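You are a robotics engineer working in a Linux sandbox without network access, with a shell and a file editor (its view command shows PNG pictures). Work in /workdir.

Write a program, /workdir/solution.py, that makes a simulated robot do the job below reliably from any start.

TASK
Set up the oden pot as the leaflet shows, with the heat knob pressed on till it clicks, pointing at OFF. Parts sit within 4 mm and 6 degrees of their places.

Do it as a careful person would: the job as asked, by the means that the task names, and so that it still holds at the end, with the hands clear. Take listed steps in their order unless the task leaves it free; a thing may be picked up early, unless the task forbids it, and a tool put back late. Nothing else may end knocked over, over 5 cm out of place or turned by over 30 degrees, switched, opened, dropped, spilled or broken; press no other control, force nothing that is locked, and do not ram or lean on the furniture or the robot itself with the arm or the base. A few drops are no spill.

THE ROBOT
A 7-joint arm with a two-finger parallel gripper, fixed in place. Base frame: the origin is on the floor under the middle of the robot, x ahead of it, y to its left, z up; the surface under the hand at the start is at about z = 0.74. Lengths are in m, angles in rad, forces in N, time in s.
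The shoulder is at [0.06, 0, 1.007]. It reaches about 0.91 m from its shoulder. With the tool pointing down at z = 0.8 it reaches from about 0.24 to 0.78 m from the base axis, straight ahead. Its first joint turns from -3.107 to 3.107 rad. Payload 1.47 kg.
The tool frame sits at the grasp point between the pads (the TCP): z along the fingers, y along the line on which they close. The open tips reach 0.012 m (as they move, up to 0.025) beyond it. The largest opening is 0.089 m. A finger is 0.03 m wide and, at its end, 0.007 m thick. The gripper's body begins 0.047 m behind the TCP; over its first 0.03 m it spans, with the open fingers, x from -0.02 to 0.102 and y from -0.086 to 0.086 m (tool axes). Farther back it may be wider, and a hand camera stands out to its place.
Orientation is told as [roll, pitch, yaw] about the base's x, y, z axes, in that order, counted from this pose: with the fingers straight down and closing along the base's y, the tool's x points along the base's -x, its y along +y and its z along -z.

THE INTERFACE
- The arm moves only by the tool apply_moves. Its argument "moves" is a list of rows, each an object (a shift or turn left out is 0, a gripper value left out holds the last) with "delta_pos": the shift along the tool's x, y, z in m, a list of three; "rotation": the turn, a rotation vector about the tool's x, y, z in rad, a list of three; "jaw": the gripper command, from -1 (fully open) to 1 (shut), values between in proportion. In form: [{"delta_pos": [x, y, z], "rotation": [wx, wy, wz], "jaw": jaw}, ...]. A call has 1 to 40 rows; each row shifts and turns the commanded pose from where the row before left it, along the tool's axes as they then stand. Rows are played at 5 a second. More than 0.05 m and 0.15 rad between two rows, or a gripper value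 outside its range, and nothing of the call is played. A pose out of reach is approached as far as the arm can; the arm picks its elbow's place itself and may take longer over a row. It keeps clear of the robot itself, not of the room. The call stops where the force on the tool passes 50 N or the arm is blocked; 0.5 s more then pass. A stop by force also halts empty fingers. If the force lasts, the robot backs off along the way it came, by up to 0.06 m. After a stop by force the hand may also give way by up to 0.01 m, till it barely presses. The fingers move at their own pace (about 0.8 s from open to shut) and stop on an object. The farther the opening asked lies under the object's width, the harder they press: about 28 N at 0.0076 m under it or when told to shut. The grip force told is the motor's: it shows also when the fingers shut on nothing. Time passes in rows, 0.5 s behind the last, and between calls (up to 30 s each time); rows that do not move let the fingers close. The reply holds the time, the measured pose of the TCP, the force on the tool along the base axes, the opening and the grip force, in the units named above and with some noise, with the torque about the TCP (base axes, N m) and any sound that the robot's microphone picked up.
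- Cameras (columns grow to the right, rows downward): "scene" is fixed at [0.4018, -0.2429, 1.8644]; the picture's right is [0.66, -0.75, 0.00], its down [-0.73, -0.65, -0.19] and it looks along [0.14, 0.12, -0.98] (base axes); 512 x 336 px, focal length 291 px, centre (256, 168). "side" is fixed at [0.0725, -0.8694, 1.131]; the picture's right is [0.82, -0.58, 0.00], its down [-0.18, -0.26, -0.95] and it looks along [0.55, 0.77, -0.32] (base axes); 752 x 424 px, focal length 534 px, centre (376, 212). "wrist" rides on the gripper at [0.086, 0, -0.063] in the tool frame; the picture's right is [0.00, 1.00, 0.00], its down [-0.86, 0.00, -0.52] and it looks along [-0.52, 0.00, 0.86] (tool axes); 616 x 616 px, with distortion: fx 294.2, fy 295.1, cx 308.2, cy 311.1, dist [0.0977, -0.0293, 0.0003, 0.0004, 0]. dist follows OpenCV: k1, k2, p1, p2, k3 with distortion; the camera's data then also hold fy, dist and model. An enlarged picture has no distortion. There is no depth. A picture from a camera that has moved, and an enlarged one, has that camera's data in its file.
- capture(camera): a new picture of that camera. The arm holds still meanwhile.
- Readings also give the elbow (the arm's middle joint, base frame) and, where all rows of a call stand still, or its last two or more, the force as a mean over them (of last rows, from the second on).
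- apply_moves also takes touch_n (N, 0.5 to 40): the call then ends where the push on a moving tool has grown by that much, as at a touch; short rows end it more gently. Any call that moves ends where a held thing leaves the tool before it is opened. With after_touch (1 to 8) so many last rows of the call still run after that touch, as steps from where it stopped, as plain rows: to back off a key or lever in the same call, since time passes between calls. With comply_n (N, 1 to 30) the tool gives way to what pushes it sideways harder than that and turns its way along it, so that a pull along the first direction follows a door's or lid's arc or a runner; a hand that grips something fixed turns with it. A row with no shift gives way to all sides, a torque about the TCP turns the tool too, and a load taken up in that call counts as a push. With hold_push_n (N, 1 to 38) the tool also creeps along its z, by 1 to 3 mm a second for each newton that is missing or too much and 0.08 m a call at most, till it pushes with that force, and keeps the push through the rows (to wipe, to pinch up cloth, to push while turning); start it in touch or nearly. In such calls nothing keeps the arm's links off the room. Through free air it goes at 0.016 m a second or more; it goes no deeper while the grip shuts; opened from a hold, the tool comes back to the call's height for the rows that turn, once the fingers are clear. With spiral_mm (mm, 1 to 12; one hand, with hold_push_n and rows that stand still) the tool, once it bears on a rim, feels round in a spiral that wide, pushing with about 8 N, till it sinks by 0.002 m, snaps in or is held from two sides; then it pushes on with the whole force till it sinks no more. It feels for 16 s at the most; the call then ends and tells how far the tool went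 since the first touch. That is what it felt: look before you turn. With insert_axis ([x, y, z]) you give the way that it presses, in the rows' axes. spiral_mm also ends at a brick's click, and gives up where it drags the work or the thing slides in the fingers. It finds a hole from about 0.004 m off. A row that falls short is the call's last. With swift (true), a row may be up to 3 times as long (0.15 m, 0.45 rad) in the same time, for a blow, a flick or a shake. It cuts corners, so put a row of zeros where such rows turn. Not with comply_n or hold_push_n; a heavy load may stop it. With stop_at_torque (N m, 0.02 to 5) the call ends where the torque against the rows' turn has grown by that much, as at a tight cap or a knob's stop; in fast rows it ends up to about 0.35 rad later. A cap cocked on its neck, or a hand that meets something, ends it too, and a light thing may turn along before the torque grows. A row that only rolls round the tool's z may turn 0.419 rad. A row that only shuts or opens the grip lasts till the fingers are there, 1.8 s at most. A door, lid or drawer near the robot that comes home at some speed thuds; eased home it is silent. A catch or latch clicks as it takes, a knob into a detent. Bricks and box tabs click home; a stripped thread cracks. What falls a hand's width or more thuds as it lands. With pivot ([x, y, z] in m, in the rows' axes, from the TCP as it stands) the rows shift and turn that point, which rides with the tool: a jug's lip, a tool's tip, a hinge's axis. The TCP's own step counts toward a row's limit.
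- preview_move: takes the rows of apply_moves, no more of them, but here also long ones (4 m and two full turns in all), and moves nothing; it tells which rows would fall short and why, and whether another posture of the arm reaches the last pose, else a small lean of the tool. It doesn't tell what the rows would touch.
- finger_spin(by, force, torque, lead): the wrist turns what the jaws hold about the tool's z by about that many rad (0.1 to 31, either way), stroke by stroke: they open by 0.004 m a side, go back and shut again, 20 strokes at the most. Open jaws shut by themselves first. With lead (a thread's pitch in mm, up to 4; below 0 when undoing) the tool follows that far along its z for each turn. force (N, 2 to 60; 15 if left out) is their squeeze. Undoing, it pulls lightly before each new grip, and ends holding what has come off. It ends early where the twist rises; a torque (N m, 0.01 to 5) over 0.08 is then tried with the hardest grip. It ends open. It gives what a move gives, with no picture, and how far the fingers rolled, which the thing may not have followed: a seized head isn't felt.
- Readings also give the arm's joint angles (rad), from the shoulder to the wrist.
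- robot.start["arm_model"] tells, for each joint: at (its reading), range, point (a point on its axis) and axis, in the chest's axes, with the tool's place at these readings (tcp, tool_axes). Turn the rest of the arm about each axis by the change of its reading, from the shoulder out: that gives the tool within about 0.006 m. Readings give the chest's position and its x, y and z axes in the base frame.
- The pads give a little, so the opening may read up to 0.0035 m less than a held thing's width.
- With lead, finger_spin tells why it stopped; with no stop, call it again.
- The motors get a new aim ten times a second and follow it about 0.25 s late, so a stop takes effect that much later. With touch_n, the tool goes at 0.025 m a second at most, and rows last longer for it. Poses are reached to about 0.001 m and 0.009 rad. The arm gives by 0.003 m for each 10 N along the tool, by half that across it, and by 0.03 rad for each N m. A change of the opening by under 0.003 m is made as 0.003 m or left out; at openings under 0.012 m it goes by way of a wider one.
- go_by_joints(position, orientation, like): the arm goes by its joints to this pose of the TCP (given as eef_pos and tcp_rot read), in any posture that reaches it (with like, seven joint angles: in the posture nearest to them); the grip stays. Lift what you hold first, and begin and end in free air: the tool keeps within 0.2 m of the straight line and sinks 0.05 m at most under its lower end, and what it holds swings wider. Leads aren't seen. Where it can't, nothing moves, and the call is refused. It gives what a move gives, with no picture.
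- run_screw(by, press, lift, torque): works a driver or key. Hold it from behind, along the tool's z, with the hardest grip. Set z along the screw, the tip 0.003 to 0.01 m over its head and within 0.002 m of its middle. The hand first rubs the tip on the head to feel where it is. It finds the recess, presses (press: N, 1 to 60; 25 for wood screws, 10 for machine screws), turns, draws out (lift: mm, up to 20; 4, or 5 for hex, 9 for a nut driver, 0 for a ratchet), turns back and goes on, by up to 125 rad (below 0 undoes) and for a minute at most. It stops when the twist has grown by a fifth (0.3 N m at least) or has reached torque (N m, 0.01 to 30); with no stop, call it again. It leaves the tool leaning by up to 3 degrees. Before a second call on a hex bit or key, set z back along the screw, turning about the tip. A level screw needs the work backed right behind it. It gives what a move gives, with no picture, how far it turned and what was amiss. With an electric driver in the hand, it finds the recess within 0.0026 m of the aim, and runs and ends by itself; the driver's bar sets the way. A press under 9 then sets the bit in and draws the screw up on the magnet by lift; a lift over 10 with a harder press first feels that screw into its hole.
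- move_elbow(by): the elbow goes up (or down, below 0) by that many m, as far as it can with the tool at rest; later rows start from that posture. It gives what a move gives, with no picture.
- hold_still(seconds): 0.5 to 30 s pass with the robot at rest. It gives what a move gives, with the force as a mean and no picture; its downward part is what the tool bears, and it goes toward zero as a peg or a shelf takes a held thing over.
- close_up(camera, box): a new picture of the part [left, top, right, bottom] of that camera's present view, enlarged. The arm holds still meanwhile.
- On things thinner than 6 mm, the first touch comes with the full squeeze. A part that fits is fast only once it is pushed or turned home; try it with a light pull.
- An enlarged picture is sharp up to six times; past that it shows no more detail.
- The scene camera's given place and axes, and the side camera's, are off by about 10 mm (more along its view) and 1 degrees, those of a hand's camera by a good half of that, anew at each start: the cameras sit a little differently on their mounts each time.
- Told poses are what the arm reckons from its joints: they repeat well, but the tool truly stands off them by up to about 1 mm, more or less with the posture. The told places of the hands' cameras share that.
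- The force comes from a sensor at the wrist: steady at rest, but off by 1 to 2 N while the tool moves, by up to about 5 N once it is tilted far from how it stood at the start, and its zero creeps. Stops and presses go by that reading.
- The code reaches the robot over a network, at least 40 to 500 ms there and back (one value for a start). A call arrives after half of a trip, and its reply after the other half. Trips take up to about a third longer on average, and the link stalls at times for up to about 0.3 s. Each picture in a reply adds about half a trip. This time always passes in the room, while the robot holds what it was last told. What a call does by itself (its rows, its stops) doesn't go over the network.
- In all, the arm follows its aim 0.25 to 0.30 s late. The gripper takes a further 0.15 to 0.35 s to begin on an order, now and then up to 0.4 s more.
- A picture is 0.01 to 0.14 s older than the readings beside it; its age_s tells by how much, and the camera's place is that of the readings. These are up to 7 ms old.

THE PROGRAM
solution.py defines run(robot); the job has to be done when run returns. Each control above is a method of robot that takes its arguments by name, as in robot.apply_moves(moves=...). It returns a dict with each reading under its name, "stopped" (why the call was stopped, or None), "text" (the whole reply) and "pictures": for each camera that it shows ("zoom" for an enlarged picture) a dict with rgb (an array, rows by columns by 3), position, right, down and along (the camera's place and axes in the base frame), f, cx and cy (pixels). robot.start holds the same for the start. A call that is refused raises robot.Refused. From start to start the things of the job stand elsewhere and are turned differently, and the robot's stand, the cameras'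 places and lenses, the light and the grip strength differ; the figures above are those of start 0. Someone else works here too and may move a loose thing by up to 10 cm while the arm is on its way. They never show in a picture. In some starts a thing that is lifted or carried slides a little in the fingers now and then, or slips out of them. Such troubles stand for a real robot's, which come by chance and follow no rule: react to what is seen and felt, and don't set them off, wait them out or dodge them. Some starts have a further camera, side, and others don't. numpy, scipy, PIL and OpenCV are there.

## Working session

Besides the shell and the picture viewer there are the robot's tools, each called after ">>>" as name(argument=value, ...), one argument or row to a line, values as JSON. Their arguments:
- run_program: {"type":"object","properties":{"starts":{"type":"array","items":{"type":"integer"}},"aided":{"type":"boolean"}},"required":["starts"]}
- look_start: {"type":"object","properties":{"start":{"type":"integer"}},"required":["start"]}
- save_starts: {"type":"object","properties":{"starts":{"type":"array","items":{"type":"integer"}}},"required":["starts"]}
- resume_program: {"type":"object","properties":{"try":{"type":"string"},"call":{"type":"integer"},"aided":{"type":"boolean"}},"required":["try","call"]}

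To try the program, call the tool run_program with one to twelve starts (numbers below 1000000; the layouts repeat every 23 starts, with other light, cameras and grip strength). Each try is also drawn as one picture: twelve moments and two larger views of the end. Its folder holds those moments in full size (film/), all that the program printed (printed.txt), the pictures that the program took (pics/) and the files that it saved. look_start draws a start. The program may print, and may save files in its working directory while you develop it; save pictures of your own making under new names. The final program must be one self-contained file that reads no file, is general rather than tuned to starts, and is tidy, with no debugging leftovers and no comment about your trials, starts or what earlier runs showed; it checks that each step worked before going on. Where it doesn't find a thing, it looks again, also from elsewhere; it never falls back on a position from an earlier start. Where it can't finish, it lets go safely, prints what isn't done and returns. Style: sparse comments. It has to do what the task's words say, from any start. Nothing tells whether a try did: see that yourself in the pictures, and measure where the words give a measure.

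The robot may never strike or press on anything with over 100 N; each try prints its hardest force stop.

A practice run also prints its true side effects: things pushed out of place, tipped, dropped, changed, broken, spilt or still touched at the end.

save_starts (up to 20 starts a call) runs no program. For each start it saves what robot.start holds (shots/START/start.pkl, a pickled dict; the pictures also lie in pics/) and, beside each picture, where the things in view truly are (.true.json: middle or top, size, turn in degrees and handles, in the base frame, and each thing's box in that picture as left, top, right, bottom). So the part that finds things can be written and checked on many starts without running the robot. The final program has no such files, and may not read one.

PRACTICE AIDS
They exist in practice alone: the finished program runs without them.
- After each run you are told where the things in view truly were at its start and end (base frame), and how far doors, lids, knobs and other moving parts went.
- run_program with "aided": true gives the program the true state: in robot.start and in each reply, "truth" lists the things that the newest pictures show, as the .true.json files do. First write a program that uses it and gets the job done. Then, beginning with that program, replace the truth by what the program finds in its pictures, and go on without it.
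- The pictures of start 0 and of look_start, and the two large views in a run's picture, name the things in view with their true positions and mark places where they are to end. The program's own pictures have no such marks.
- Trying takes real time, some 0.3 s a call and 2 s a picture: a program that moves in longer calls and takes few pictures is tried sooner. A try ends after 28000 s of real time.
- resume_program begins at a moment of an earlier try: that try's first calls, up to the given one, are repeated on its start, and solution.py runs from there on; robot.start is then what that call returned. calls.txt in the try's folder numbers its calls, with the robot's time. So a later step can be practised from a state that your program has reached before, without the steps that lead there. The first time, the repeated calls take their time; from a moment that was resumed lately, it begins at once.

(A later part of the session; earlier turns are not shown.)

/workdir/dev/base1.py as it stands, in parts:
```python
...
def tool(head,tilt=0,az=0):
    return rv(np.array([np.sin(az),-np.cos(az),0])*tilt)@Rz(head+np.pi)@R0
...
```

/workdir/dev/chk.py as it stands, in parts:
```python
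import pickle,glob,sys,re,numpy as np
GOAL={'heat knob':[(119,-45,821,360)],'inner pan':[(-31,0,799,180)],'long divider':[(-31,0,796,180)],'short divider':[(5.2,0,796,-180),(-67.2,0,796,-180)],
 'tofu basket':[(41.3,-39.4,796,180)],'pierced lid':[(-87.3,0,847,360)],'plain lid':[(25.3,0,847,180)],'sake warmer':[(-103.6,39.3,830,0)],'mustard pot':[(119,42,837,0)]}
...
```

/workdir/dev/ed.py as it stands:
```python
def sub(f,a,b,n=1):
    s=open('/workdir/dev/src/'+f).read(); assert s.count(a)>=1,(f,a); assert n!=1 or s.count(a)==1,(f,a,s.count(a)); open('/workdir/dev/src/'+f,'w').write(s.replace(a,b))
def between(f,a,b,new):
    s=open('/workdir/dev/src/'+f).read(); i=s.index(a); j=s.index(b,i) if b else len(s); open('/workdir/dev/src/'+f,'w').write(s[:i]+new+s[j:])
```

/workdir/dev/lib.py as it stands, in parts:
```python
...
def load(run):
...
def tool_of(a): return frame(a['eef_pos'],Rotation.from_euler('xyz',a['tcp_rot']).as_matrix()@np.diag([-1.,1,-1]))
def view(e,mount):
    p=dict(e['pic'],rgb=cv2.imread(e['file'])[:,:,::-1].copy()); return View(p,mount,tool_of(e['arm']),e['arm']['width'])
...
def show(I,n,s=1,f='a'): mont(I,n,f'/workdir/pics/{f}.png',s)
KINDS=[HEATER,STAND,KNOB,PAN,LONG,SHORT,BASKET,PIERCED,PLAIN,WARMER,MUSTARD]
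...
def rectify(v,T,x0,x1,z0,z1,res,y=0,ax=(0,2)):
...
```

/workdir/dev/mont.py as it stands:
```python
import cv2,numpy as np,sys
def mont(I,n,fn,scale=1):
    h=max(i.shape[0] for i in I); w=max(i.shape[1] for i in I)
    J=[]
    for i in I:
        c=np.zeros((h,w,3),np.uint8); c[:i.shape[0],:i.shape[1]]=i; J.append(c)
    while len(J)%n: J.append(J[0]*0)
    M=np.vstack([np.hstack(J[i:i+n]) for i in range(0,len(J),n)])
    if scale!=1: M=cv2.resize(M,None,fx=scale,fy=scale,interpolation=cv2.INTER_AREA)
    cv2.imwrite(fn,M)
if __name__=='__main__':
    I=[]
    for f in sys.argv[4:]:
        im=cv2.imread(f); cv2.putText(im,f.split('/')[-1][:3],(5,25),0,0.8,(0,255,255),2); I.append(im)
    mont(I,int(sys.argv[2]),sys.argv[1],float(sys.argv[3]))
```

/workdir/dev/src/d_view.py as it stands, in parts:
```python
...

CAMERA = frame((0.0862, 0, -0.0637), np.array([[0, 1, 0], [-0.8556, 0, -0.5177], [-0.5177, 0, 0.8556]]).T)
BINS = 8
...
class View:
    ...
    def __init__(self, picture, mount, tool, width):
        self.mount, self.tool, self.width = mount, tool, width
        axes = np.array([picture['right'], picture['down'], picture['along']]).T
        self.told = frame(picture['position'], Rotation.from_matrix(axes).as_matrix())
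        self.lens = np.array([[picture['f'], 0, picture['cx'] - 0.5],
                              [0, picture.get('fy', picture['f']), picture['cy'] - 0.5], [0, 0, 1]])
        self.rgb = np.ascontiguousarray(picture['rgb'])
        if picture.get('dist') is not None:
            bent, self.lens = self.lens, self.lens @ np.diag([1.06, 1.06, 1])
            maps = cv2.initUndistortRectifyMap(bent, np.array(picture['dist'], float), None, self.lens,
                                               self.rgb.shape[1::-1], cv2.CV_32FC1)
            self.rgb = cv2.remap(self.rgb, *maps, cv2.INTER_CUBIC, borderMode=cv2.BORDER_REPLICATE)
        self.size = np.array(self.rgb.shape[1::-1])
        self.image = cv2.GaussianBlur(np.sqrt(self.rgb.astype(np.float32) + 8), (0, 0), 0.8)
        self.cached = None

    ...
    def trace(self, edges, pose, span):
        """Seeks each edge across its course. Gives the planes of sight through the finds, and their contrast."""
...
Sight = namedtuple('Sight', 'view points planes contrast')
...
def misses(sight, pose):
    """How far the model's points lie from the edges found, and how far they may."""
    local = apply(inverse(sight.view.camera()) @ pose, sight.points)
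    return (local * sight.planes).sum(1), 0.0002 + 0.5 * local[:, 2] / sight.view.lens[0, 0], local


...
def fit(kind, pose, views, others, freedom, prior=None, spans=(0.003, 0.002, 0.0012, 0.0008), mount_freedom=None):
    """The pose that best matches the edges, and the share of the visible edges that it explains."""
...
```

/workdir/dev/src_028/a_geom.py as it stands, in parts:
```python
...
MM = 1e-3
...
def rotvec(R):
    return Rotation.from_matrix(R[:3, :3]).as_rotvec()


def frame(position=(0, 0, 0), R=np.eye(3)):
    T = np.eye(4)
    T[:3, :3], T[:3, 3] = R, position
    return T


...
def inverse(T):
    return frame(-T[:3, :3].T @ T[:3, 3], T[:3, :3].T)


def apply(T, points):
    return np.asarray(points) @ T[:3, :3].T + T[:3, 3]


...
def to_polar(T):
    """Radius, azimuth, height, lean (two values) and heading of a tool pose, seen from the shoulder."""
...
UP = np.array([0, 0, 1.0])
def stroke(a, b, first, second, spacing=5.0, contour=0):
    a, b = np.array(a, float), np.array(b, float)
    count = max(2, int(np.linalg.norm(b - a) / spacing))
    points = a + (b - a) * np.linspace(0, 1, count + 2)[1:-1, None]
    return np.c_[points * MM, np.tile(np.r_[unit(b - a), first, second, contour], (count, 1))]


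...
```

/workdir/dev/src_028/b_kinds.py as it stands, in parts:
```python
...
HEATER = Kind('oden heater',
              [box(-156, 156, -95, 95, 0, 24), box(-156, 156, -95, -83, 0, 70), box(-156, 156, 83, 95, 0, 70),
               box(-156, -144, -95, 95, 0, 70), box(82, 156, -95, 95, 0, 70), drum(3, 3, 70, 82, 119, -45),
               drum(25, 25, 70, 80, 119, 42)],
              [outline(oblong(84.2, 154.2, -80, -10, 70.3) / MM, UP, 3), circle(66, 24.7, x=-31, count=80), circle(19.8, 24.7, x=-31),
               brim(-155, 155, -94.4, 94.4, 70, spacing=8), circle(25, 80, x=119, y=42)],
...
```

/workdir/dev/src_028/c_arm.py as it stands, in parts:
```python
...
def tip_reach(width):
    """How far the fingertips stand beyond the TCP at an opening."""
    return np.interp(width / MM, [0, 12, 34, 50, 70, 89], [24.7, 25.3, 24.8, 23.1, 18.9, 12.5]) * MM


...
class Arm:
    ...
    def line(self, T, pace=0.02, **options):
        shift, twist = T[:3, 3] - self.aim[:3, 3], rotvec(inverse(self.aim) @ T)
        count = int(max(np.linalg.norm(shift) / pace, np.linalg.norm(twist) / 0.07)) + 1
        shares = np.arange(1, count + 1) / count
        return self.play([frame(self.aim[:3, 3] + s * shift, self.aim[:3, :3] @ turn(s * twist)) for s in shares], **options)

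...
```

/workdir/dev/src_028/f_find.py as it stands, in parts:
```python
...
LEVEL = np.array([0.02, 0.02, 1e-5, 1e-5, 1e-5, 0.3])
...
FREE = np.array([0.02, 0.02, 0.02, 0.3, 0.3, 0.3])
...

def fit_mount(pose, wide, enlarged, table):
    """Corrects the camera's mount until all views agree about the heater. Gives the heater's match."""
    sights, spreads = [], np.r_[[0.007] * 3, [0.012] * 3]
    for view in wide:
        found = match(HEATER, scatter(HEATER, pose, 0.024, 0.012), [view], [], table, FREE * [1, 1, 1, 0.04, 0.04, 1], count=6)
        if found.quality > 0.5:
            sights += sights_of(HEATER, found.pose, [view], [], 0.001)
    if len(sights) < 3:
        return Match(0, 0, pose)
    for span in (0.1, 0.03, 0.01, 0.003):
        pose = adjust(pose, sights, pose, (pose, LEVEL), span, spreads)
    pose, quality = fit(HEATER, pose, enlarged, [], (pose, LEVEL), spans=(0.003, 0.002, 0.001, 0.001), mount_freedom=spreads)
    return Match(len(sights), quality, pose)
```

View /workdir/pics/a.png

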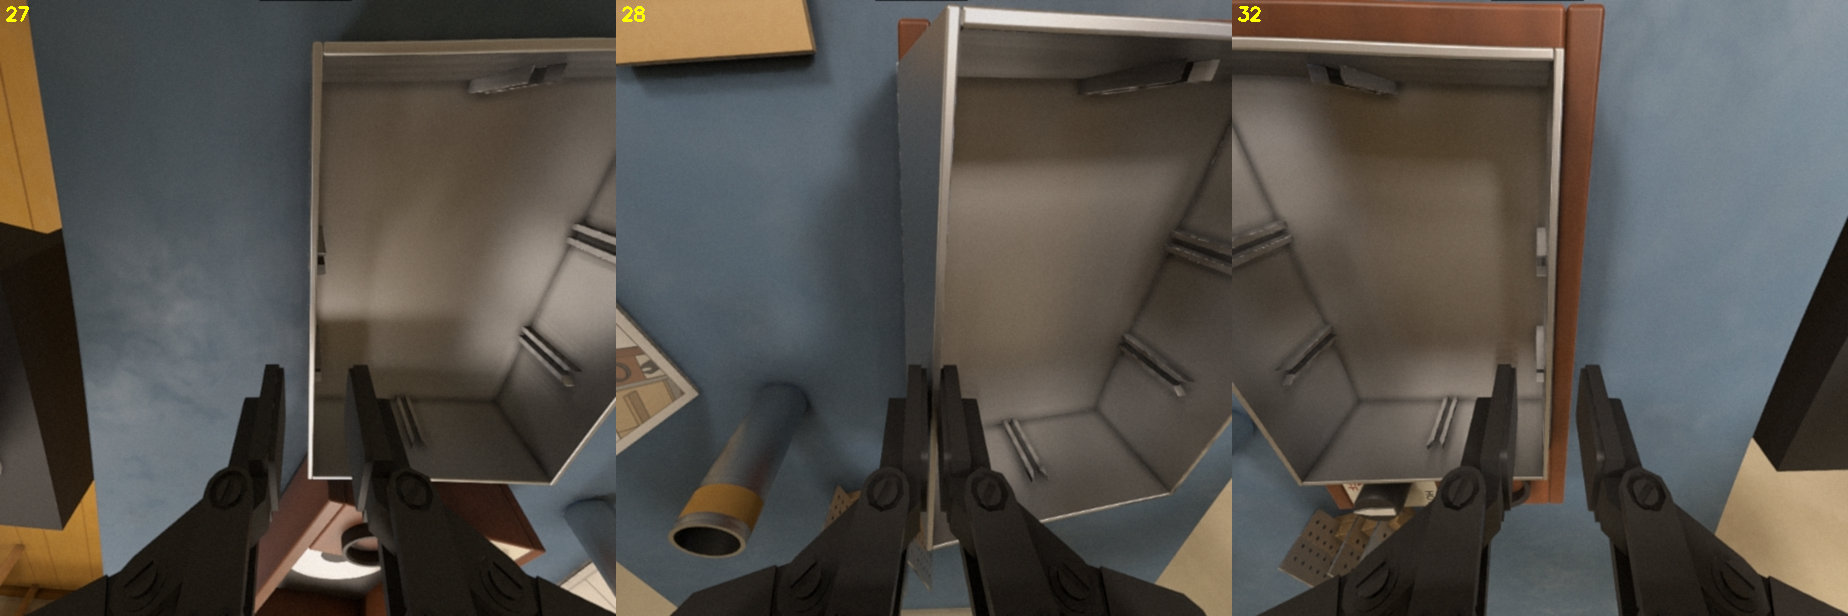

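```bash
cd /workdir/dev; cat > t19.py <<'E'
from lib import *
np.set_printoptions(precision=1,suppress=True,linewidth=200)
R={}
for d in sorted(sum([glob.glob('/workdir/runs/%s*'%a) for a in sys.argv[1:]],[])):
    L=pickle.load(open(d+'/log.pkl','rb')); row=[]; hr=[]
    for e in L:
        if e['call']=='capture': tr=e.get('truth',[]); tool=tool_of(e['arm'])
        for n in e.get('notes',[]):
            t=[t for t in tr if t['name']==n[1]] if 'tr' in dir() else []
            if n[0] in('confirm','hold') and t and n[3][1]>.5 and 'divider' not in n[1]:
                p=n[3][2]; k=[k for k in KINDS if k.name==n[1]][0]; err=(apply(p,[0,0,k.height/2])-t[0]['centre'])*1000
                if np.abs(err).max()<5:
                    v=err@tool[:3,:2]; R.setdefault((n[0],n[1]),[]).append(v); (row if n[0]=='confirm' else hr).append(v)
                    if n[0]=='hold': hr[-1]=np.r_[v,(inverse(tool)@p)[1,3]*1000]
    print(d.split('/')[-1].ljust(13),'y',np.array(row)[:,1],'x',np.array(row)[:,0],'hold y',np.array(hr)[:,2] if hr else '')
for k,v in R.items(): print(k,len(v),np.mean(v,0),np.std(v,0))
E
python t19.py 017 019 028 029; grep -n -A3 "true up \[0.53" ../runs/029_start230/dev.txt
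```

```text
017_start11   y [ 0.5  0.4  1.3  1.1 -1.3  1.   1.4  0.8  0.2  0.9] x [-0.4  0.3 -0.8  0.4 -0.2 -0.4 -0.2 -0.6  0.5  1. ] hold y [0.5 0.6 0.5 0.9 0.9 0.4 0.7 0.7]
017_start12   y [ 0.4 -0.5 -0.5 -1.5 -0.2 -0.2  0.3  0.2  0.9 -0.7] x [-1.   0.  -1.  -1.4 -1.6 -1.1  0.3 -0.9 -1.  -0.5] hold y [-0.4 -0.4 -0.2 -0.1 -0.1]
017_start13   y [ 0.7  0.4  0.3  0.4 -0.4  0.7  0.5] x [-0.4 -0.6 -0.2  0.2 -0.1 -0.3 -0.1] hold y [-0.5  0.1 -0.2  0.2  0.1]
017_start6    y [-0.8 -0.5 -0.4 -0.5 -1.   0.2  0.1 -0.1] x [ 0.7  0.3 -0.2  0.7  0.5  0.2 -2.4 -0.3] hold y [-0.5 -0.4 -0.7 -0.6 -1.2 -1. ]
019_start14   y [-1.4  0.9 -0.7 -1.  -1.4 -1.4 -0.7] x [-0.3  0.6 -0.7  0.1 -0.6 -0.5  0.9] hold y [-0.  -1.  -0.6]
019_start15   y [-0.8 -1.1 -0.6 -0.9  0.2 -0.7  0.2 -1.4 -1.  -1.  -1.1 -0.7] x [-0.1 -0.2  1.1 -0.6 -1.5 -0.4 -0.7 -0.5  0.3 -0.6  0.2 -0.9] hold y [-0.5 -0.5 -0.6 -0.  -0.9 -0.6 -0.8]
028_start230  y [-1.  -0.9  0.6] x [-1.  -0.6  0.7] hold y [0.3]
028_start231  y [ 0.8  0.2 -0.2 -0.6  0.2 -0.2  0.1 -0.1] x [ 0.8  1.   0.7 -0.7  0.7  0.2  1.2  0.5] hold y [ 0.   0.2  0.5  0.5 -0.4 -1. ]
028_start232  y [ 0.5  0.8 -0.3  0.3  0.1  0.2  0.3  0.4] x [-0.  -0.1 -0.   0.4  0.4  0.9  0.5 -0.2] hold y [ 0.4  0.1 -0.2  0.6  0.4  1. ]
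028_start233  y [ 0.9  0.9 -0.  -0.8 -0.2  0.7  0.2  0.3] x [0.2 1.7 0.3 0.2 1.  0.4 0.3 0.4] hold y [-0.7  0.6  0.5  0.4 -0.4]
028_start234  y [-0.2 -0.8 -0.9 -0.3 -0.7 -0.1 -0.3 -0.2 -1.6  0.2] x [-0.5 -1.9  0.5  0.  -0.2 -0.4 -0.5 -0.6 -1.6 -0.7] hold y [ 0.3  0.5 -1.4 -0.8 -0.3  0.2]
028_start235  y [ 0.6  0.2 -1.5  0.5 -0.2  0.2 -0.1  0.3  0.9] x [-0.  -0.   0.5  0.9  0.7 -0.3  0.  -0.7  0.3] hold y [-0.6 -0.3  0.4  0.2  0.2]
029_start230  y [-1.   0.7 -0.2 -1.  -0.2 -1.  -0.7 -0.3 -1.1] x [-0.9  0.5 -0.6 -1.  -0.9  0.3 -0.3 -0.4  0. ] hold y [ 0.7 -0.6  0.5 -0.1 -0.1]
029_start231  y [ 0.7  0.4 -0.1 -0.7  0.1  0.7 -0.3  0.4 -0.7] x [ 1.1  1.   0.6 -0.7  0.9  1.2  0.   1.1  1.2] hold y [ 0.6  0.4  0.6  0.9  1.1 -1.2]
029_start232  y [ 0.2  0.4 -0.5 -0.1 -0.1  0.4  0.2  0.1] x [-0.5 -0.1 -0.6  0.4  0.8  0.3 -1.  -0.4] hold y [ 0.2 -0.6  0.3 -0.8  0.6]
029_start236  y [1.7 2.3 1.8] x [-0.9 -0.1  0.4] hold y [1.2]
029_start237  y [-0.2  0.2  0.1  0.4 -0.2  0.2 -0.1  0.2] x [-0.3  0.3  0.7  0.3  0.3 -0.1 -0.3 -0.1] hold y [-0.1  0.2  0.2 -0.6  0.1 -0. ]
029_start238  y [ 0.7 -1.1 -1.1 -0.4  1.   0.7 -0.2 -0.  -1.  -1.5  0.3] x [-1.8 -1.8 -1.8 -2.2 -2.  -1.9 -2.1 -1.2 -2.4 -1.3 -2. ] hold y [-0.8 -0.3  0.8 -0.2  0.2  0.4 -0.5]
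('confirm', 'heat knob') 21 [-0.4 -0. ] [0.7 0.8]
('hold', 'heat knob') 18 [-0.6 -0.2] [0.7 0.7]
('confirm', 'inner pan') 19 [0.2 0.2] [0.7 0.8]
('confirm', 'tofu basket') 26 [-0.3 -0.3] [0.8 0.7]
('confirm', 'pierced lid') 20 [-0.3 -0. ] [0.8 0.7]
('hold', 'pierced lid') 19 [-0.1  0. ] [0.7 0.7]
('confirm', 'plain lid') 21 [-0.1 -0.1] [0.8 0.7]
('hold', 'plain lid') 19 [0.1 0.1] [1.  0.5]
('confirm', 'sake warmer') 20 [-0.4 -0.2] [0.9 0.6]
('hold', 'sake warmer') 17 [-0.6 -0.3] [1.  0.8]
('confirm', 'mustard pot') 21 [-0.1 -0. ] [0.8 0.7]
('hold', 'mustard pot') 20 [-0.5 -0.3] [0.8 0.6]
54:151/31 inner pan: true up [0.53 1.45] 0.6
55-156/32 inner pan: confirm s0.00 q0.81 moved [-0.8  0.1  0.1] err [0.3 0.6 0.1] y0.3 t0/0
56-167/34 oden heater: pot s0.00 q0.84 moved [ 0.1  0.1 -0. ] err [1.5 0.9 0. ] y0.7 t0/0
57-168/35 inner pan: check free 0.85 s0.00 q0.86 moved [ 0.8  0.1 -0.8] err [0.3 0.5 0. ] y0.4 t0/0
```

```bash
cd /workdir/dev; cat > t20.py <<'E'
from lib import *
np.set_printoptions(precision=1,suppress=True,linewidth=200)
for run in sys.argv[1:]:
    P=load(run); i=[k for k,e in enumerate(P) if any(n[0].startswith('mount') for n in e.get('notes',[]))][0]
    n=[n for n in P[i]['notes'] if n[0].startswith('mount')][0]; pose=n[3][2]; mount=[e for e in P[i:] if 'mount' in e][0]['mount']
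    print(run,n[0],'q %.2f'%n[3][1])
    for e in P[3:i+1]:
        if e['call']!='close_up': continue
        v=view(e,mount); T=[t for t in e['truth'] if t['name']=='oden heater'][0]
        p,q=fit(HEATER,pose,[v],[],(pose,LEVEL)); pf,qf=fit(HEATER,pose,[v],[],(pose,FREE))
        print('  ',e['i'],'tool',to_polar(v.tool)[:3]*1000,'level',(p-pose)[:2,3]*1000,'%.2f'%q,'vs truth',(p[:2,3]-T['centre'][:2])*1000,'free',(pf-pose)[:3,3]*1000,rotvec(pf@inverse(pose))*1000,'%.2f'%qf, 'j',np.array(e['arm']['joint angles']))
E
python t20.py 029_start236 029_start238 029_start237
```

```text
029_start236 mount [ 3.48 -0.06 -7.76  8.55  1.86  3.58] q 0.95
   4 tool [ 442.7 -144.4 1022.6] level [-0.3 -0.2] 0.96 vs truth [-0.8 -2.5] free [-0.4 -0.5  0.3] [-11.2  -3.   -1.7] 0.97 j [ 0.  -0.1 -0.1  2.  -0.   1.2  2. ]
   6 tool [ 579.1   98.4 1094.8] level [0.2 0. ] 0.93 vs truth [-0.2 -2.2] free [ 0.6 -0.   0.7] [-5.6 -6.8 -1.3] 0.92 j [0.1 0.4 0.  1.2 0.  1.6 1.2]
   8 tool [ 488.9 -138.9  948.8] level [0.  0.1] 0.92 vs truth [-0.4 -2.2] free [0.2 0.1 0.3] [-1.7 -2.6  0.2] 0.91 j [-0.1  0.1 -0.   2.   0.   1.1  0. ]
   10 tool [ 506.8 -532.1 1092. ] level [-0.1  0. ] 0.92 vs truth [-0.5 -2.3] free [-0.  -0.1  0.2] [-1.4  0.1 -0.4] 0.92 j [-0.3  0.1 -0.2  1.6  0.   1.5 -0.4]
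   12 tool [ 404.1 -320.7 1135.9] level [ 0.1 -0.2] 0.90 vs truth [-0.3 -2.5] free [ 0.1 -0.3  0.7] [-4.1 -2.  -0.9] 0.89 j [-0.2 -0.2 -0.1  1.8 -0.   1.6 -1.2]
   14 tool [ 443.2 -134.9 1022.7] level [-0.1  0.1] 0.91 vs truth [-0.5 -2.2] free [-0.2  0.2  0.4] [-0.5  0.5  3.5] 0.97 j [-0.  -0.1 -0.1  2.  -0.   1.2 -2. ]
029_start238 mount [ 1.41 -0.21 15.82  4.42 -0.97  2.13] q 0.95
   4 tool [ 471.4  -90.9 1023.4] level [ 0.2 -0.1] 0.88 vs truth [-1.3  0.3] free [0.2 0.1 0.4] [ 1.5 11.7 -0.5] 0.96 j [ 0.1 -0.  -0.2  1.9 -0.   1.3  2. ]
   6 tool [ 607.1  141.8 1095. ] level [-0.1  0.1] 0.91 vs truth [-1.6  0.5] free [ 0.1 -0.2  0.5] [-9.9  7.5  1.3] 0.96 j [ 0.1  0.6 -0.   0.9  0.   1.7  1.2]
   8 tool [517.1 -84.2 948.8] level [-0.1 -0.2] 0.93 vs truth [-1.6  0.2] free [-0.4  0.2 -0.2] [ 6.6  7.4 -1. ] 0.93 j [-0.1  0.2  0.   1.9 -0.   1.1  0. ]
   10 tool [ 532.9 -458.2 1091.4] level [-0.  -0.1] 0.96 vs truth [-1.6  0.3] free [-0.2  0.3 -0.1] [3.3 6.7 1.9] 0.95 j [-0.3  0.2 -0.1  1.4  0.   1.5 -0.4]
   12 tool [ 432.1 -253.6 1136.4] level [-0.1  0.2] 0.96 vs truth [-1.7  0.6] free [-0.3  0.2  0.5] [ 1.  11.8 -1.1] 0.96 j [-0.2 -0.1 -0.   1.7 -0.   1.6 -1.2]
   14 tool [ 471.5  -80.5 1023.4] level [0.1 0.1] 0.97 vs truth [-1.5  0.5] free [ 0.1  0.1 -0.1] [-1.8  6.  -0.7] 0.96 j [-0.1 -0.   0.   1.9  0.   1.3 -2. ]
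029_start237 mount [-6.62 -0.37 -2.97  3.2   9.83  1.75] q 0.98
   4 tool [ 441.6   10.  1023.2] level [-0.1  0.1] 0.97 vs truth [0.  0.6] free [-0.1 -0.1  0.4] [-1.6 -3.4 -0.7] 0.97 j [ 0.1 -0.1 -0.   2.  -0.   1.3  2. ]
   6 tool [ 577.5  251.3 1094.9] level [0.2 0. ] 0.96 vs truth [0.4 0.5] free [0.5 0.1 0.2] [ 0.8 -6.5 -3.1] 0.97 j [ 0.2  0.4  0.1  1.2 -0.   1.6  1.3]
   8 tool [487.2  13.3 949.6] level [-0.2  0.1] 0.97 vs truth [-0.   0.5] free [0.1 0.  0.3] [ 0.1 -3.2 -2. ] 0.97 j [-0.1  0.1  0.1  2.  -0.   1.1  0. ]
   10 tool [ 505.6 -380.8 1092.6] level [ 0.1 -0.1] 0.96 vs truth [0.3 0.3] free [ 0.2 -0.2  0.1] [-1.1 -1.8 -0.2] 0.96 j [-0.3  0.1 -0.1  1.6  0.   1.5 -0.4]
   12 tool [ 402.6 -166.9 1136.6] level [-0.1 -0.1] 0.95 vs truth [0.1 0.3] free [ 0.  -0.1  0.6] [ 0.9 -3.9 -1.8] 0.95 j [-0.1 -0.2 -0.   1.8 -0.   1.6 -1.2]
   14 tool [ 441.8   18.3 1022.7] level [-0.  0.] 0.95 vs truth [0.2 0.5] free [-0.2  0.2  0.4] [5.  3.8 3.4] 0.97 j [ 0.  -0.1  0.   2.   0.   1.3 -2. ]
```

```bash
cd /workdir/dev; rm -f ../pics/a.png; python - <<'E'
from lib import *
I=[]
for run in ['029_start236','029_start238','029_start237','029_start230','029_start231','019_start15']:
    P=load(run); C=[e for e in P if any(n[0]=='confirm' and n[1]=='long divider' for n in e.get('notes',[]))][0]
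    v=view(C,C['mount']); print(run,C['arm']['width'])
    a=rectify(v,v.tool,-20,20,-25,35,.1,y=15,ax=(1,2))[::-1].copy()
    cv2.line(a,(200,0),(200,600),(0,255,0),1); cv2.putText(a,run,(5,20),0,.6,(0,255,255),2); I.append(np.clip(a*1.6,0,255).astype(np.uint8))
show(I,6,.8)
E
```

```text
029_start236 0.0148
029_start238 0.0148
029_start237 0.0148
029_start230 0.0149
029_start231 0.0148
019_start15 0.0181
```

View /workdir/pics/a.png

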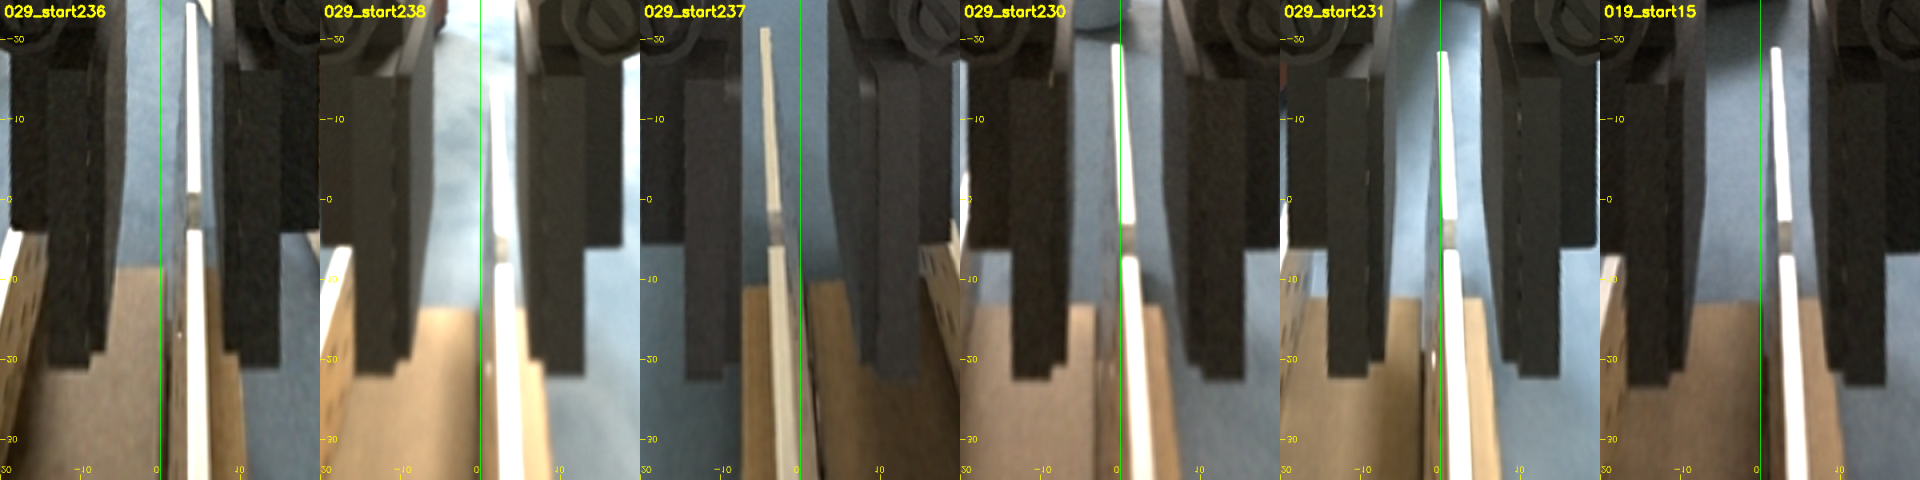

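```bash
cd /workdir/dev; python - <<'E'
from ed import *
sub('f_find.py','''def fit_mount(pose''','''def finger_offset(view):
    """How far the two fingers seem to lie to one side of the tool's middle."""
    half, tip, offsets = view.width / MM / 2 + 7.3, tip_reach(view.width) / MM, []
    for y in (half, -half):
        edges = stroke((15, y, tip - 14), (15, y, tip - 6), UP, UP, 1)
        sight = Sight(view, edges[:, :3], *view.trace(edges, view.tool, 0.004))
        offsets.append(np.median(-misses(sight, view.tool)[0] / sight.planes[:, 0]))
    return np.mean(offsets)


def fit_mount(pose''')
E
cat > t21.py <<'E'
from lib import *
np.set_printoptions(precision=2,suppress=True,linewidth=200)
for run in sys.argv[1:]:
    P=load(run); i=[k for k,e in enumerate(P) if any(n[0].startswith('mount') for n in e.get('notes',[]))][0]
    mount=[e for e in P[i:] if 'mount' in e][0]['mount'].copy()
    V=[view(e,mount) for e in P[:i+1] if e['call']=='capture']; o=np.array([finger_offset(v) for v in V])
    d=np.median(o[3:]); mount+=d*np.array([-1.6,0,0,0,5.3,0])
    print(run,o*1000,'%.2f'%(d*1000),'after %.2f'%(np.median([finger_offset(v) for v in V[3:]])*1000))
E
python t21.py 029_start236 029_start238 029_start237 029_start230 029_start231 019_start15 029_start232 028_start233 028_start234 028_start235 017_start11 017_start6 017_start12 019_start14
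```

```text
029_start236 [1.48 1.74 1.54 0.59 1.59 1.65 1.47 1.27 0.45] 1.37 after 0.12
029_start238 [-0.27  0.24  0.17  0.36  0.54 -0.08 -0.31 -0.6  -0.73] -0.19 after 0.01
029_start237 [ 0.01 -0.08 -0.09  0.53 -0.   -0.04 -0.06  0.06  0.33] 0.03 after -0.00
029_start230 [ 0.34  0.11 -1.78 -0.19 -0.29 -0.06 -0.02  0.61  0.44] -0.04 after -0.00
029_start231 [ 0.44  0.71 -0.3  -0.83 -0.32  0.62  0.64  0.64  0.26] 0.44 after -0.00
019_start15 [-0.9  -0.84 -0.81 -0.04 -0.7  -0.94 -0.96 -0.74 -0.46] -0.72 after -0.00
029_start232 [ 0.63  0.22 -0.3  -0.35 -0.56  0.16 -0.05  0.6   0.97] 0.05 after -0.00
028_start233 [ 0.17 -0.47 -0.74 -0.25 -0.88 -0.21 -0.06  0.45  0.51] -0.14 after -0.00
028_start234 [-0.21 -0.48 -0.21  0.23  0.06 -0.06  0.26 -0.93 -1.15] -0.00 after 0.00
028_start235 [ 0.23  0.67  0.53 -0.42  0.48  0.29  0.3  -0.03 -0.84] 0.13 after 0.17
017_start11 [ 1.29  0.5   0.53 -0.68 -0.1   0.6   0.62  0.51  0.09] 0.30 after -0.01
017_start6 [-1.51 -1.23 -1.02  0.35 -0.84 -1.12 -1.99 -1.32 -0.56] -0.98 after 0.05
017_start12 [-0.39 -0.55 -0.06  0.35 -0.03 -0.47 -0.39 -0.61 -0.  ] -0.21 after -0.02
019_start14 [-1.06 -1.01 -1.23 -0.9  -1.25 -0.98 -0.96 -0.31 -0.08] -0.93 after 0.02
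```

```bash
cd /workdir/dev; cat > t22.py <<'E'
from lib import *
np.set_printoptions(precision=2,suppress=True,linewidth=200)
L=pickle.load(open('/workdir/runs/%s/log.pkl'%sys.argv[1],'rb')); k=0
for i,e in enumerate(L):
    if e['call']=='capture':
        p=e['pic']; told=frame(p['position'],Rotation.from_matrix(np.array([p['right'],p['down'],p['along']]).T).as_matrix())
        D=inverse(tool_of(e['arm']))@told@inverse(CAMERA); k+=1
        if k<40: print(e['n'],D[:3,3]*1000,rotvec(D)*1000,p.get('age_s'),L[i-1]['call'],[a for a in e if a not in ('n','call','tag','cam','pic','arm','truth','world','mount','shade','notes')])
E
python t22.py 029_start230; python -c "
import pickle;s=pickle.load(open('/workdir/shots/0/start.pkl','rb'));print({k:v for k,v in s['pictures']['wrist'].items() if k!='rgb'},s['eef_pos'],s['tcp_rot'])"
```

```text
2 [0.94 0.12 0.38] [-1.69  0.63 -0.9 ] 0.041 go_by_joints ['stopped', 'taken']
6 [ 0.4  -0.1   0.59] [-1.69  2.   -0.19] 0.045 apply_moves ['stopped', 'taken']
9 [ 0.47 -0.53  0.39] [-0.81  0.71 -0.17] 0.028 apply_moves ['stopped', 'taken']
12 [-0.51 -0.43  0.54] [ 1.15  1.64 -0.66] 0.046 apply_moves ['stopped', 'taken']
16 [ 0.15 -0.49  0.56] [1.38 2.96 0.14] 0.025 apply_moves ['stopped', 'taken']
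20 [ 0.14 -0.29  0.2 ] [-1.49  0.8  -1.52] 0.048 apply_moves ['stopped', 'taken']
24 [ 0.46 -0.13  0.52] [-1.35  2.95 -1.42] 0.052 apply_moves ['stopped', 'taken']
28 [0.56 0.34 0.1 ] [-0.43  0.52 -0.54] 0.041 apply_moves ['stopped', 'taken']
32 [0.07 0.16 0.14] [-0.6   0.18 -1.22] 0.03 apply_moves ['stopped', 'taken']
37 [ 0.11 -0.61  0.33] [ 0.89  1.81 -0.44] 0.051 apply_moves ['stopped', 'taken']
42 [-0.24 -0.67  0.47] [ 0.11  2.79 -0.13] 0.025 apply_moves ['stopped', 'taken']
51 [0.35 0.49 0.47] [-1.63  0.44 -0.28] 0.038 apply_moves ['stopped', 'taken', 'hold']
60 [ 0.6  -0.17  0.48] [-1.53  1.8   0.07] 0.039 apply_moves ['stopped', 'taken']
75 [ 0.63 -0.29  0.36] [-1.31  2.66  0.49] 0.048 apply_moves ['stopped', 'taken']
80 [0.77 0.02 0.45] [-0.68  1.42 -0.  ] 0.05 apply_moves ['stopped', 'taken']
85 [0.08 0.48 0.3 ] [-0.17 -0.52 -0.99] 0.037 apply_moves ['stopped', 'taken']
94 [-0.28 -0.44  0.32] [ 0.54  0.91 -0.74] 0.046 apply_moves ['stopped', 'taken', 'hold']
149 [ 0.43 -0.23  0.23] [-0.72  1.46  0.41] 0.032 apply_moves ['stopped', 'taken']
156 [-0.3  -0.4   0.34] [ 0.99  3.29 -0.15] 0.039 apply_moves ['stopped', 'taken']
166 [ 0.39 -0.18  0.12] [-1.49  1.89 -0.33] 0.051 apply_moves ['stopped', 'taken']
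172 [ 0.32 -0.13  0.26] [-0.43 -0.12 -0.48] 0.05 apply_moves ['stopped', 'taken']
177 [0.17 0.75 0.13] [-0.93 -1.65 -0.93] 0.028 apply_moves ['stopped', 'taken']
187 [-0.47 -0.66  0.39] [ 1.54  3.04 -0.38] 0.04 apply_moves ['stopped', 'taken', 'hold']
199 [ 0.33 -0.16  0.57] [-0.15  1.63 -0.45] 0.052 apply_moves ['stopped', 'taken']
205 [ 0.83 -0.23  0.29] [-1.23  0.86  0.89] 0.038 apply_moves ['stopped', 'taken']
210 [0.36 0.61 0.03] [-0.92 -1.71 -1.36] 0.023 apply_moves ['stopped', 'taken']
220 [ 0.52 -0.15  0.36] [-0.52  2.42 -0.85] 0.038 apply_moves ['stopped', 'taken', 'hold']
228 [ 0.5  -0.04  0.11] [-1.88  2.09 -0.34] 0.027 apply_moves ['stopped', 'taken']
234 [ 0.68 -0.07  0.24] [-0.57  1.34 -0.94] 0.03 apply_moves ['stopped', 'taken']
239 [ 0.21  0.61 -0.03] [ 0.75 -0.01  0.72] 0.033 apply_moves ['stopped', 'taken']
248 [ 0.61 -0.4   0.35] [-1.21  2.61 -0.26] 0.021 apply_moves ['stopped', 'taken', 'hold']
256 [ 0.14 -0.32  0.56] [-1.4   1.51 -0.55] 0.033 apply_moves ['stopped', 'taken']
262 [ 0.21 -0.37  0.73] [-0.55  2.22  0.42] 0.047 apply_moves ['stopped', 'taken']
267 [-0.21 -0.28  0.01] [0.75 2.21 0.41] 0.045 apply_moves ['stopped', 'taken']
276 [0.56 0.59 0.14] [-1.33  0.98  0.  ] 0.049 apply_moves ['stopped', 'taken', 'hold']
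284 [ 0.53 -0.23  0.13] [-1.42  0.65 -0.92] 0.034 apply_moves ['stopped', 'taken']
290 [ 0.14 -0.39  0.1 ] [-1.4   1.94  0.12] 0.034 apply_moves ['stopped', 'taken']
297 [-0.32 -0.09  0.43] [ 2.55  0.66 -1.28] 0.033 apply_moves ['stopped', 'taken']
305 [-0.22 -0.59  0.63] [ 1.38  1.49 -0.29] 0.039 apply_moves ['stopped', 'taken', 'hold']
{'position': array([0.3546, 0.0945, 1.166 ]), 'right': array([-1.2e-03,  1.0e+00,  2.0e-04]), 'down': array([0.8556, 0.001 , 0.5176]), 'along': array([ 5.177e-01,  8.000e-04, -8.556e-01]), 'f': 294.2, 'cx': 308.2, 'cy': 311.1, 'fy': 295.1, 'dist': array([ 0.0977, -0.0293,  0.0003,  0.0004,  0.    ]), 'model': 'radial', 'age_s': 0.114} [0.4416, 0.0949, 1.1026] [0.0, 0.0, 0.0]
```

```bash
cd /workdir/dev; cat > t23.py <<'E'
from lib import *
np.set_printoptions(precision=2,suppress=True,linewidth=200)
def told(p): return frame(p['position'],Rotation.from_matrix(np.array([p['right'],p['down'],p['along']]).T).as_matrix())
for n in (0,1,2,3,5,8,13):
    s=pickle.load(open('/workdir/shots/%d/start.pkl'%n,'rb')); D=inverse(tool_of(s))@told(s['pictures']['wrist'])@inverse(CAMERA); print(n,D[:3,3]*1000,rotvec(D)*1000,s['tcp_rot'])
for d in sorted(glob.glob('/workdir/runs/02[89]*')):
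    L=pickle.load(open(d+'/log.pkl','rb')); A=[];B=[]
    for i,e in enumerate(L):
        if e['call']=='capture':
            D=inverse(tool_of(e['arm']))@told(e['pic'])@inverse(CAMERA); A.append(np.r_[D[:3,3],rotvec(D)]*1000)
            if L[i+1:] and L[i+1]['call']=='close_up': D=inverse(told(e['pic']))@told(L[i+1]['pic']); B.append(D[:3,3]*1000)
    print(d[-12:],np.mean(A,0),np.std(A,0),'cap->zoom',np.std(B,0))
L=pickle.load(open('/workdir/runs/029_start230/log.pkl','rb'))
for i,e in enumerate(L):
    if e['call']=='hold_still' and i<330: 
        a=[x for x in L[:i] if 'eef_pos' in x][-1]; print((np.array(e['eef_pos'])-a['eef_pos'])*1000,(np.array(e['tcp_rot'])-a['tcp_rot'])*1000,end=';')
E
python t23.py
```

```text
0 [ 0.8  -0.28  0.31] [-0.18  0.04 -1.23] [0.0, 0.0, 0.0]
1 [-0.02 -0.6  -0.15] [-0.02  0.2  -1.09] [0.0, -0.002, 0.0]
2 [ 0.53  0.12 -0.12] [ 0.47 -2.56 -0.57] [0.0, 0.0, 0.0]
3 [0.28 0.16 0.08] [ 0.81 -0.27 -1.33] [0.0, 0.0, 0.0]
5 [ 0.75 -0.31  0.11] [ 0.31  1.42 -0.99] [0.0, 0.001, -0.002]
8 [0.35 0.27 0.24] [-1.15  1.28 -0.22] [0.0, -0.002, 0.002]
13 [-0.07 -0.71  0.14] [-0.07  0.45 -1.04] [0.0, 0.0, 0.0]
028_start230 [ 0.26 -0.06  0.36 -0.27  1.22 -0.36] [0.33 0.43 0.24 1.03 1.12 0.65] cap->zoom [0.05 0.03 0.1 ]
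028_start231 [0.54 0.06 0.21 0.14 1.61 1.18] [0.5  0.47 0.29 1.23 0.95 0.71] cap->zoom [0.05 0.06 0.08]
028_start232 [ 0.54  0.07  0.18 -0.5   0.48 -0.91] [0.36 0.43 0.19 0.8  0.77 0.57] cap->zoom [0.14 0.04 0.09]
028_start233 [ 0.41 -0.15  0.19 -0.43  0.77  0.53] [0.35 0.46 0.19 0.87 0.67 0.64] cap->zoom [0.05 0.05 0.08]
028_start234 [-0.45  0.09 -0.03  0.65 -0.29  1.12] [0.49 0.59 0.25 1.26 1.38 0.79] cap->zoom [0.03 0.05 0.06]
028_start235 [ 0.02  0.56  0.09 -0.64  0.77 -0.1 ] [0.54 0.41 0.21 0.69 0.86 0.62] cap->zoom [0.04 0.05 0.07]
029_start230 [ 0.31 -0.15  0.33 -0.6   1.38 -0.42] [0.34 0.35 0.18 1.   1.06 0.63] cap->zoom [0.05 0.03 0.06]
029_start231 [ 0.56  0.02  0.18 -0.01  1.65  1.19] [0.49 0.57 0.28 1.37 1.03 0.74] cap->zoom [0.05 0.07 0.09]
029_start232 [ 0.51  0.08  0.09 -0.42  0.42 -0.91] [0.38 0.42 0.17 0.71 0.77 0.71] cap->zoom [0.06 0.03 0.04]
029_start236 [-0.13  0.24  0.13 -0.64  0.86  0.31] [0.63 0.47 0.2  1.02 1.3  0.58] cap->zoom [0.05 0.03 0.04]
029_start237 [ 0.01 -0.4   0.22 -0.42  0.65  0.43] [0.36 0.21 0.17 0.71 0.87 0.64] cap->zoom [0.06 0.03 0.05]
029_start238 [-0.29  0.32  0.09  0.18  0.57 -0.19] [0.3  0.49 0.18 0.66 0.69 0.67] cap->zoom [0.05 0.05 0.06]
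[0.  0.1 0.1] [ 0. -1.  2.];[0.1 0.1 0.1] [0. 2. 0.];[0. 0. 0.] [0. 0. 0.];[0. 0. 0.] [0. 0. 0.];[0.2 0.3 0. ] [2. 0. 2.];[0. 0. 0.] [0. 0. 0.];[0. 0. 0.] [0. 0. 0.];[0. 0. 0.] [0. 0. 0.];[0. 0. 0.] [0. 0. 0.];[0. 0. 0.] [0. 0. 0.];[0. 0. 0.] [ 2.  1. -1.];[0. 0. 0.] [0. 0. 0.];[0. 0. 0.] [0. 0. 0.];[0. 0. 0.] [0. 0. 0.];[0. 0. 0.] [0. 0. 0.];[ 0.   0.1 -0.1] [0. 2. 0.];[0. 0. 0.] [0. 0. 0.];[0.  0.1 0. ] [0. 0. 0.];[-0.1  0.2 -0.2] [0. 0. 0.];[-0.1  0.   0. ] [0. 0. 0.];[0.  0.  0.1] [0. 0. 0.];[0. 0. 0.] [0. 0. 0.];[0.  0.2 0.6] [0. 0. 0.];
```

```bash
cd /workdir/dev; cat > t24.py <<'E'
from lib import *
np.set_printoptions(precision=2,suppress=True,linewidth=200)
def told(p): return frame(p['position'],Rotation.from_matrix(np.array([p['right'],p['down'],p['along']]).T).as_matrix())
for d in sorted(glob.glob('/workdir/runs/02[89]*')+glob.glob('/workdir/runs/01[79]*')):
    L=pickle.load(open(d+'/log.pkl','rb')); A=[];y=[];A2=[];H=[]
    for i,e in enumerate(L):
        if e['call']=='capture':
            C=told(e['pic']); T=tool_of(e['arm']); R=(C@inverse(CAMERA))[:3,:3]
            A.append(np.c_[R,np.eye(3)]); y.append((C-T)[:3,3]*1000); A2.append(np.c_[R,np.eye(3),np.kron(np.eye(3),T[:3,3]-[.5,0,.95])])
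        if e['call']=='capture': tr=e.get('truth',[])
        for n in e.get('notes',[]):
            t=[t for t in tr if t['name']==n[1]]
            if n[0]=='pot' and n[3][1]>.8 and t: H.append((n[3][2][:2,3]-t[0]['centre'][:2])*1000)
    y=np.concatenate(y); A=np.vstack(A); A2=np.vstack(A2); x=np.linalg.lstsq(A,y,rcond=None)[0]; x2=np.linalg.lstsq(A2,y,rcond=None)[0]
    print(d[-12:],'const',x[:3],'base',x[3:],'res',(y-A@x).reshape(-1,3).std(0),'lin',(y-A2@x2).reshape(-1,3).std(0),'heater bias',np.mean(H,0) if H else '')
E
python t24.py
```

```text
/017_start11 const [ 86.26  -0.06 -63.31] base [ 0.23 -0.82  0.32] res [0.15 0.16 0.19] lin [0.15 0.15 0.19] heater bias [ 0.76 -0.91]
/017_start12 const [ 86.25  -0.13 -63.16] base [-0.16  0.41  0.24] res [0.14 0.22 0.18] lin [0.14 0.21 0.18] heater bias [-0.27  0.72]
/017_start13 const [ 86.21  -0.05 -63.1 ] base [ 0.03 -0.68  0.5 ] res [0.18 0.19 0.18] lin [0.17 0.18 0.18] heater bias [ 0.76 -0.15]
s/017_start6 const [ 86.21  -0.02 -63.  ] base [-0.28  0.62  0.47] res [0.16 0.18 0.19] lin [0.15 0.17 0.19] heater bias [0.37 0.49]
/019_start14 const [ 86.29  -0.06 -63.33] base [0.53 0.31 0.15] res [0.2  0.16 0.26] lin [0.2  0.16 0.24] heater bias [0.81 1.29]
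/019_start15 const [ 86.23  -0.12 -63.1 ] base [-0.35  0.39  0.35] res [0.15 0.14 0.15] lin [0.14 0.14 0.15] heater bias [0.32 1.27]
028_start230 const [ 86.25   0.05 -63.08] base [0.47 0.23 0.33] res [0.14 0.16 0.22] lin [0.13 0.15 0.19] heater bias [1.09 0.85]
028_start231 const [ 86.25  -0.08 -62.78] base [ 0.48 -0.61  0.76] res [0.19 0.17 0.23] lin [0.18 0.16 0.21] heater bias [ 1.49 -0.82]
028_start232 const [ 86.22   0.11 -62.93] base [ 0.66 -0.18  0.64] res [0.15 0.18 0.16] lin [0.15 0.18 0.15] heater bias [ 0.72 -0.53]
028_start233 const [ 86.23  -0.09 -62.9 ] base [0.6  0.22 0.64] res [0.16 0.17 0.18] lin [0.15 0.16 0.18] heater bias [ 0.99 -0.74]
028_start234 const [ 86.21  -0.11 -63.06] base [-0.85 -0.32  0.63] res [0.19 0.19 0.23] lin [0.19 0.19 0.22] heater bias [-0.3   1.11]
028_start235 const [ 86.21  -0.01 -63.02] base [-0.44 -0.75  0.59] res [0.15 0.16 0.14] lin [0.15 0.15 0.14] heater bias [-0.44 -1.06]
029_start230 const [ 86.22   0.05 -62.91] base [0.49 0.24 0.48] res [0.16 0.13 0.17] lin [0.15 0.12 0.17] heater bias [1.26 0.74]
029_start231 const [ 86.24  -0.12 -63.09] base [ 0.54 -0.65  0.49] res [0.19 0.24 0.24] lin [0.19 0.23 0.24] heater bias [ 1.44 -0.99]
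029_start232 const [ 86.22   0.12 -63.06] base [ 0.68 -0.18  0.58] res [0.15 0.13 0.17] lin [0.15 0.13 0.17] heater bias [ 1.06 -0.11]
029_start236 const [ 86.21  -0.06 -63.06] base [-0.26 -0.78  0.51] res [0.13 0.16 0.2 ] lin [0.13 0.16 0.18] heater bias [-0.42 -2.23]
029_start237 const [ 86.25  -0.05 -63.15] base [-0.04  0.5   0.33] res [0.14 0.17 0.17] lin [0.14 0.16 0.17] heater bias [0.56 0.27]
029_start238 const [ 86.23   0.1  -63.27] base [-0.66 -0.05  0.3 ] res [0.19 0.17 0.17] lin [0.19 0.17 0.17] heater bias [-1.75  0.69]
```

```bash
cd /workdir/dev; python - <<'E'
from ed import *
sub('d_view.py',"self.told = frame(picture['position'], Rotation.from_matrix(axes).as_matrix())","self.told = frame(apply(tool, CAMERA[:3, 3]), Rotation.from_matrix(axes).as_matrix())")
sub('d_view.py',"CAMERA = frame((0.0862, 0, -0.0637)","CAMERA = frame((0.0862, 0, -0.0631)")
E
cat > t21.py <<'E'
from lib import *
np.set_printoptions(precision=2,suppress=True,linewidth=200)
for run in sys.argv[1:]:
    P=load(run); i=[k for k,e in enumerate(P) if any(n[0].startswith('mount') for n in e.get('notes',[]))][0]
    mount=[e for e in P[i:] if 'mount' in e][0]['mount'].copy(); pose=[n for n in P[i]['notes'] if n[0].startswith('mount')][0][3][2]
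    Z=[view(e,mount) for e in P[:i+1] if e['call']=='close_up']
    pose,q=fit(HEATER,pose,Z,[],(pose,LEVEL),spans=(.003,.002,.001,.001),mount_freedom=np.r_[[0.007] * 3, [0.012] * 3])
    V=[view(e,mount) for e in P[:i+1] if e['call']=='capture']; o=np.array([finger_offset(v) for v in V])
    T=[t for t in P[i]['truth'] if t['name']=='oden heater'][0]
    C=[e for e in P if any(n[0]=='confirm' for n in e.get('notes',[]))]
    print(run,o*1000,'%.2f'%(np.median(o[3:])*1000),'narrow %.2f'%(np.median([finger_offset(view(e,mount)) for e in C])*1000),'q %.2f'%q,(pose[:2,3]-T['centre'][:2])*1000)
E
python t21.py 029_start236 029_start238 029_start237 029_start230 029_start231 019_start15 029_start232 028_start233 028_start234 028_start235 017_start11 017_start6 017_start12 019_start14
```

```text
029_start236 [0.82 0.87 0.8  0.66 0.74 0.9  0.85 0.85 0.84] 0.84 narrow 0.85 q 0.95 [-0.04 -1.69]
029_start238 [-0.3  -0.19  0.02 -0.04 -0.25 -0.21 -0.15 -0.16 -0.05] -0.15 narrow -0.23 q 0.93 [-0.87  0.47]
029_start237 [0.43 0.4  0.48 0.27 0.38 0.41 0.2  0.38 0.35] 0.36 narrow 0.39 q 0.98 [ 0.21 -0.03]
029_start230 [-0.06 -0.1  -1.61 -0.17 -0.32  0.03 -0.16 -0.11 -0.01] -0.14 narrow -0.13 q 0.97 [0.62 0.39]
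029_start231 [-0.   -0.33 -0.43 -0.29 -0.4  -0.14 -0.35 -0.16 -0.29] -0.29 narrow -0.31 q 0.99 [ 0.83 -0.35]
019_start15 [-0.2  -0.4  -0.41 -0.21 -0.33 -0.29 -0.33 -0.21 -0.15] -0.25 narrow -0.22 q 0.99 [0.51 0.82]
029_start232 [0.4  0.46 0.63 0.63 0.57 0.38 0.23 0.42 0.71] 0.50 narrow 0.50 q 0.97 [-0.38 -0.28]
028_start233 [0.34 0.12 0.25 0.16 0.05 0.33 0.26 0.1  0.23] 0.19 narrow 0.26 q 0.96 [ 0.13 -0.94]
028_start234 [-0.91 -0.45 -0.03 -0.09 -0.2  -0.43 -0.41 -0.46 -0.4 ] -0.41 narrow -0.35 q 0.98 [0.04 1.45]
028_start235 [-0.46 -0.29 -0.47 -0.46 -0.42 -0.36 -0.37 -0.36 -0.41] -0.39 narrow -0.39 q 0.89 [-0.52 -0.36]
017_start11 [-0.25 -0.06 -0.17 -0.17 -0.17  0.02 -0.08 -0.1   0.1 ] -0.09 narrow -0.04 q 0.98 [ 0.01 -0.35]
017_start6 [-0.32 -0.43 -0.83 -0.56 -0.67 -0.39 -1.36 -0.35 -0.22] -0.47 narrow -0.44 q 0.94 [ 0.71 -0.22]
017_start12 [ 0.01  0.07  0.01 -0.12  0.02  0.04  0.03 -0.04  0.07] 0.03 narrow 0.06 q 0.98 [-0.58 -0.01]
019_start14 [-0.55 -0.56 -0.59 -0.31 -0.57 -0.68 -0.7  -0.5  -0.32] -0.54 narrow -0.37 q 0.97 [-0.01  0.84]
```

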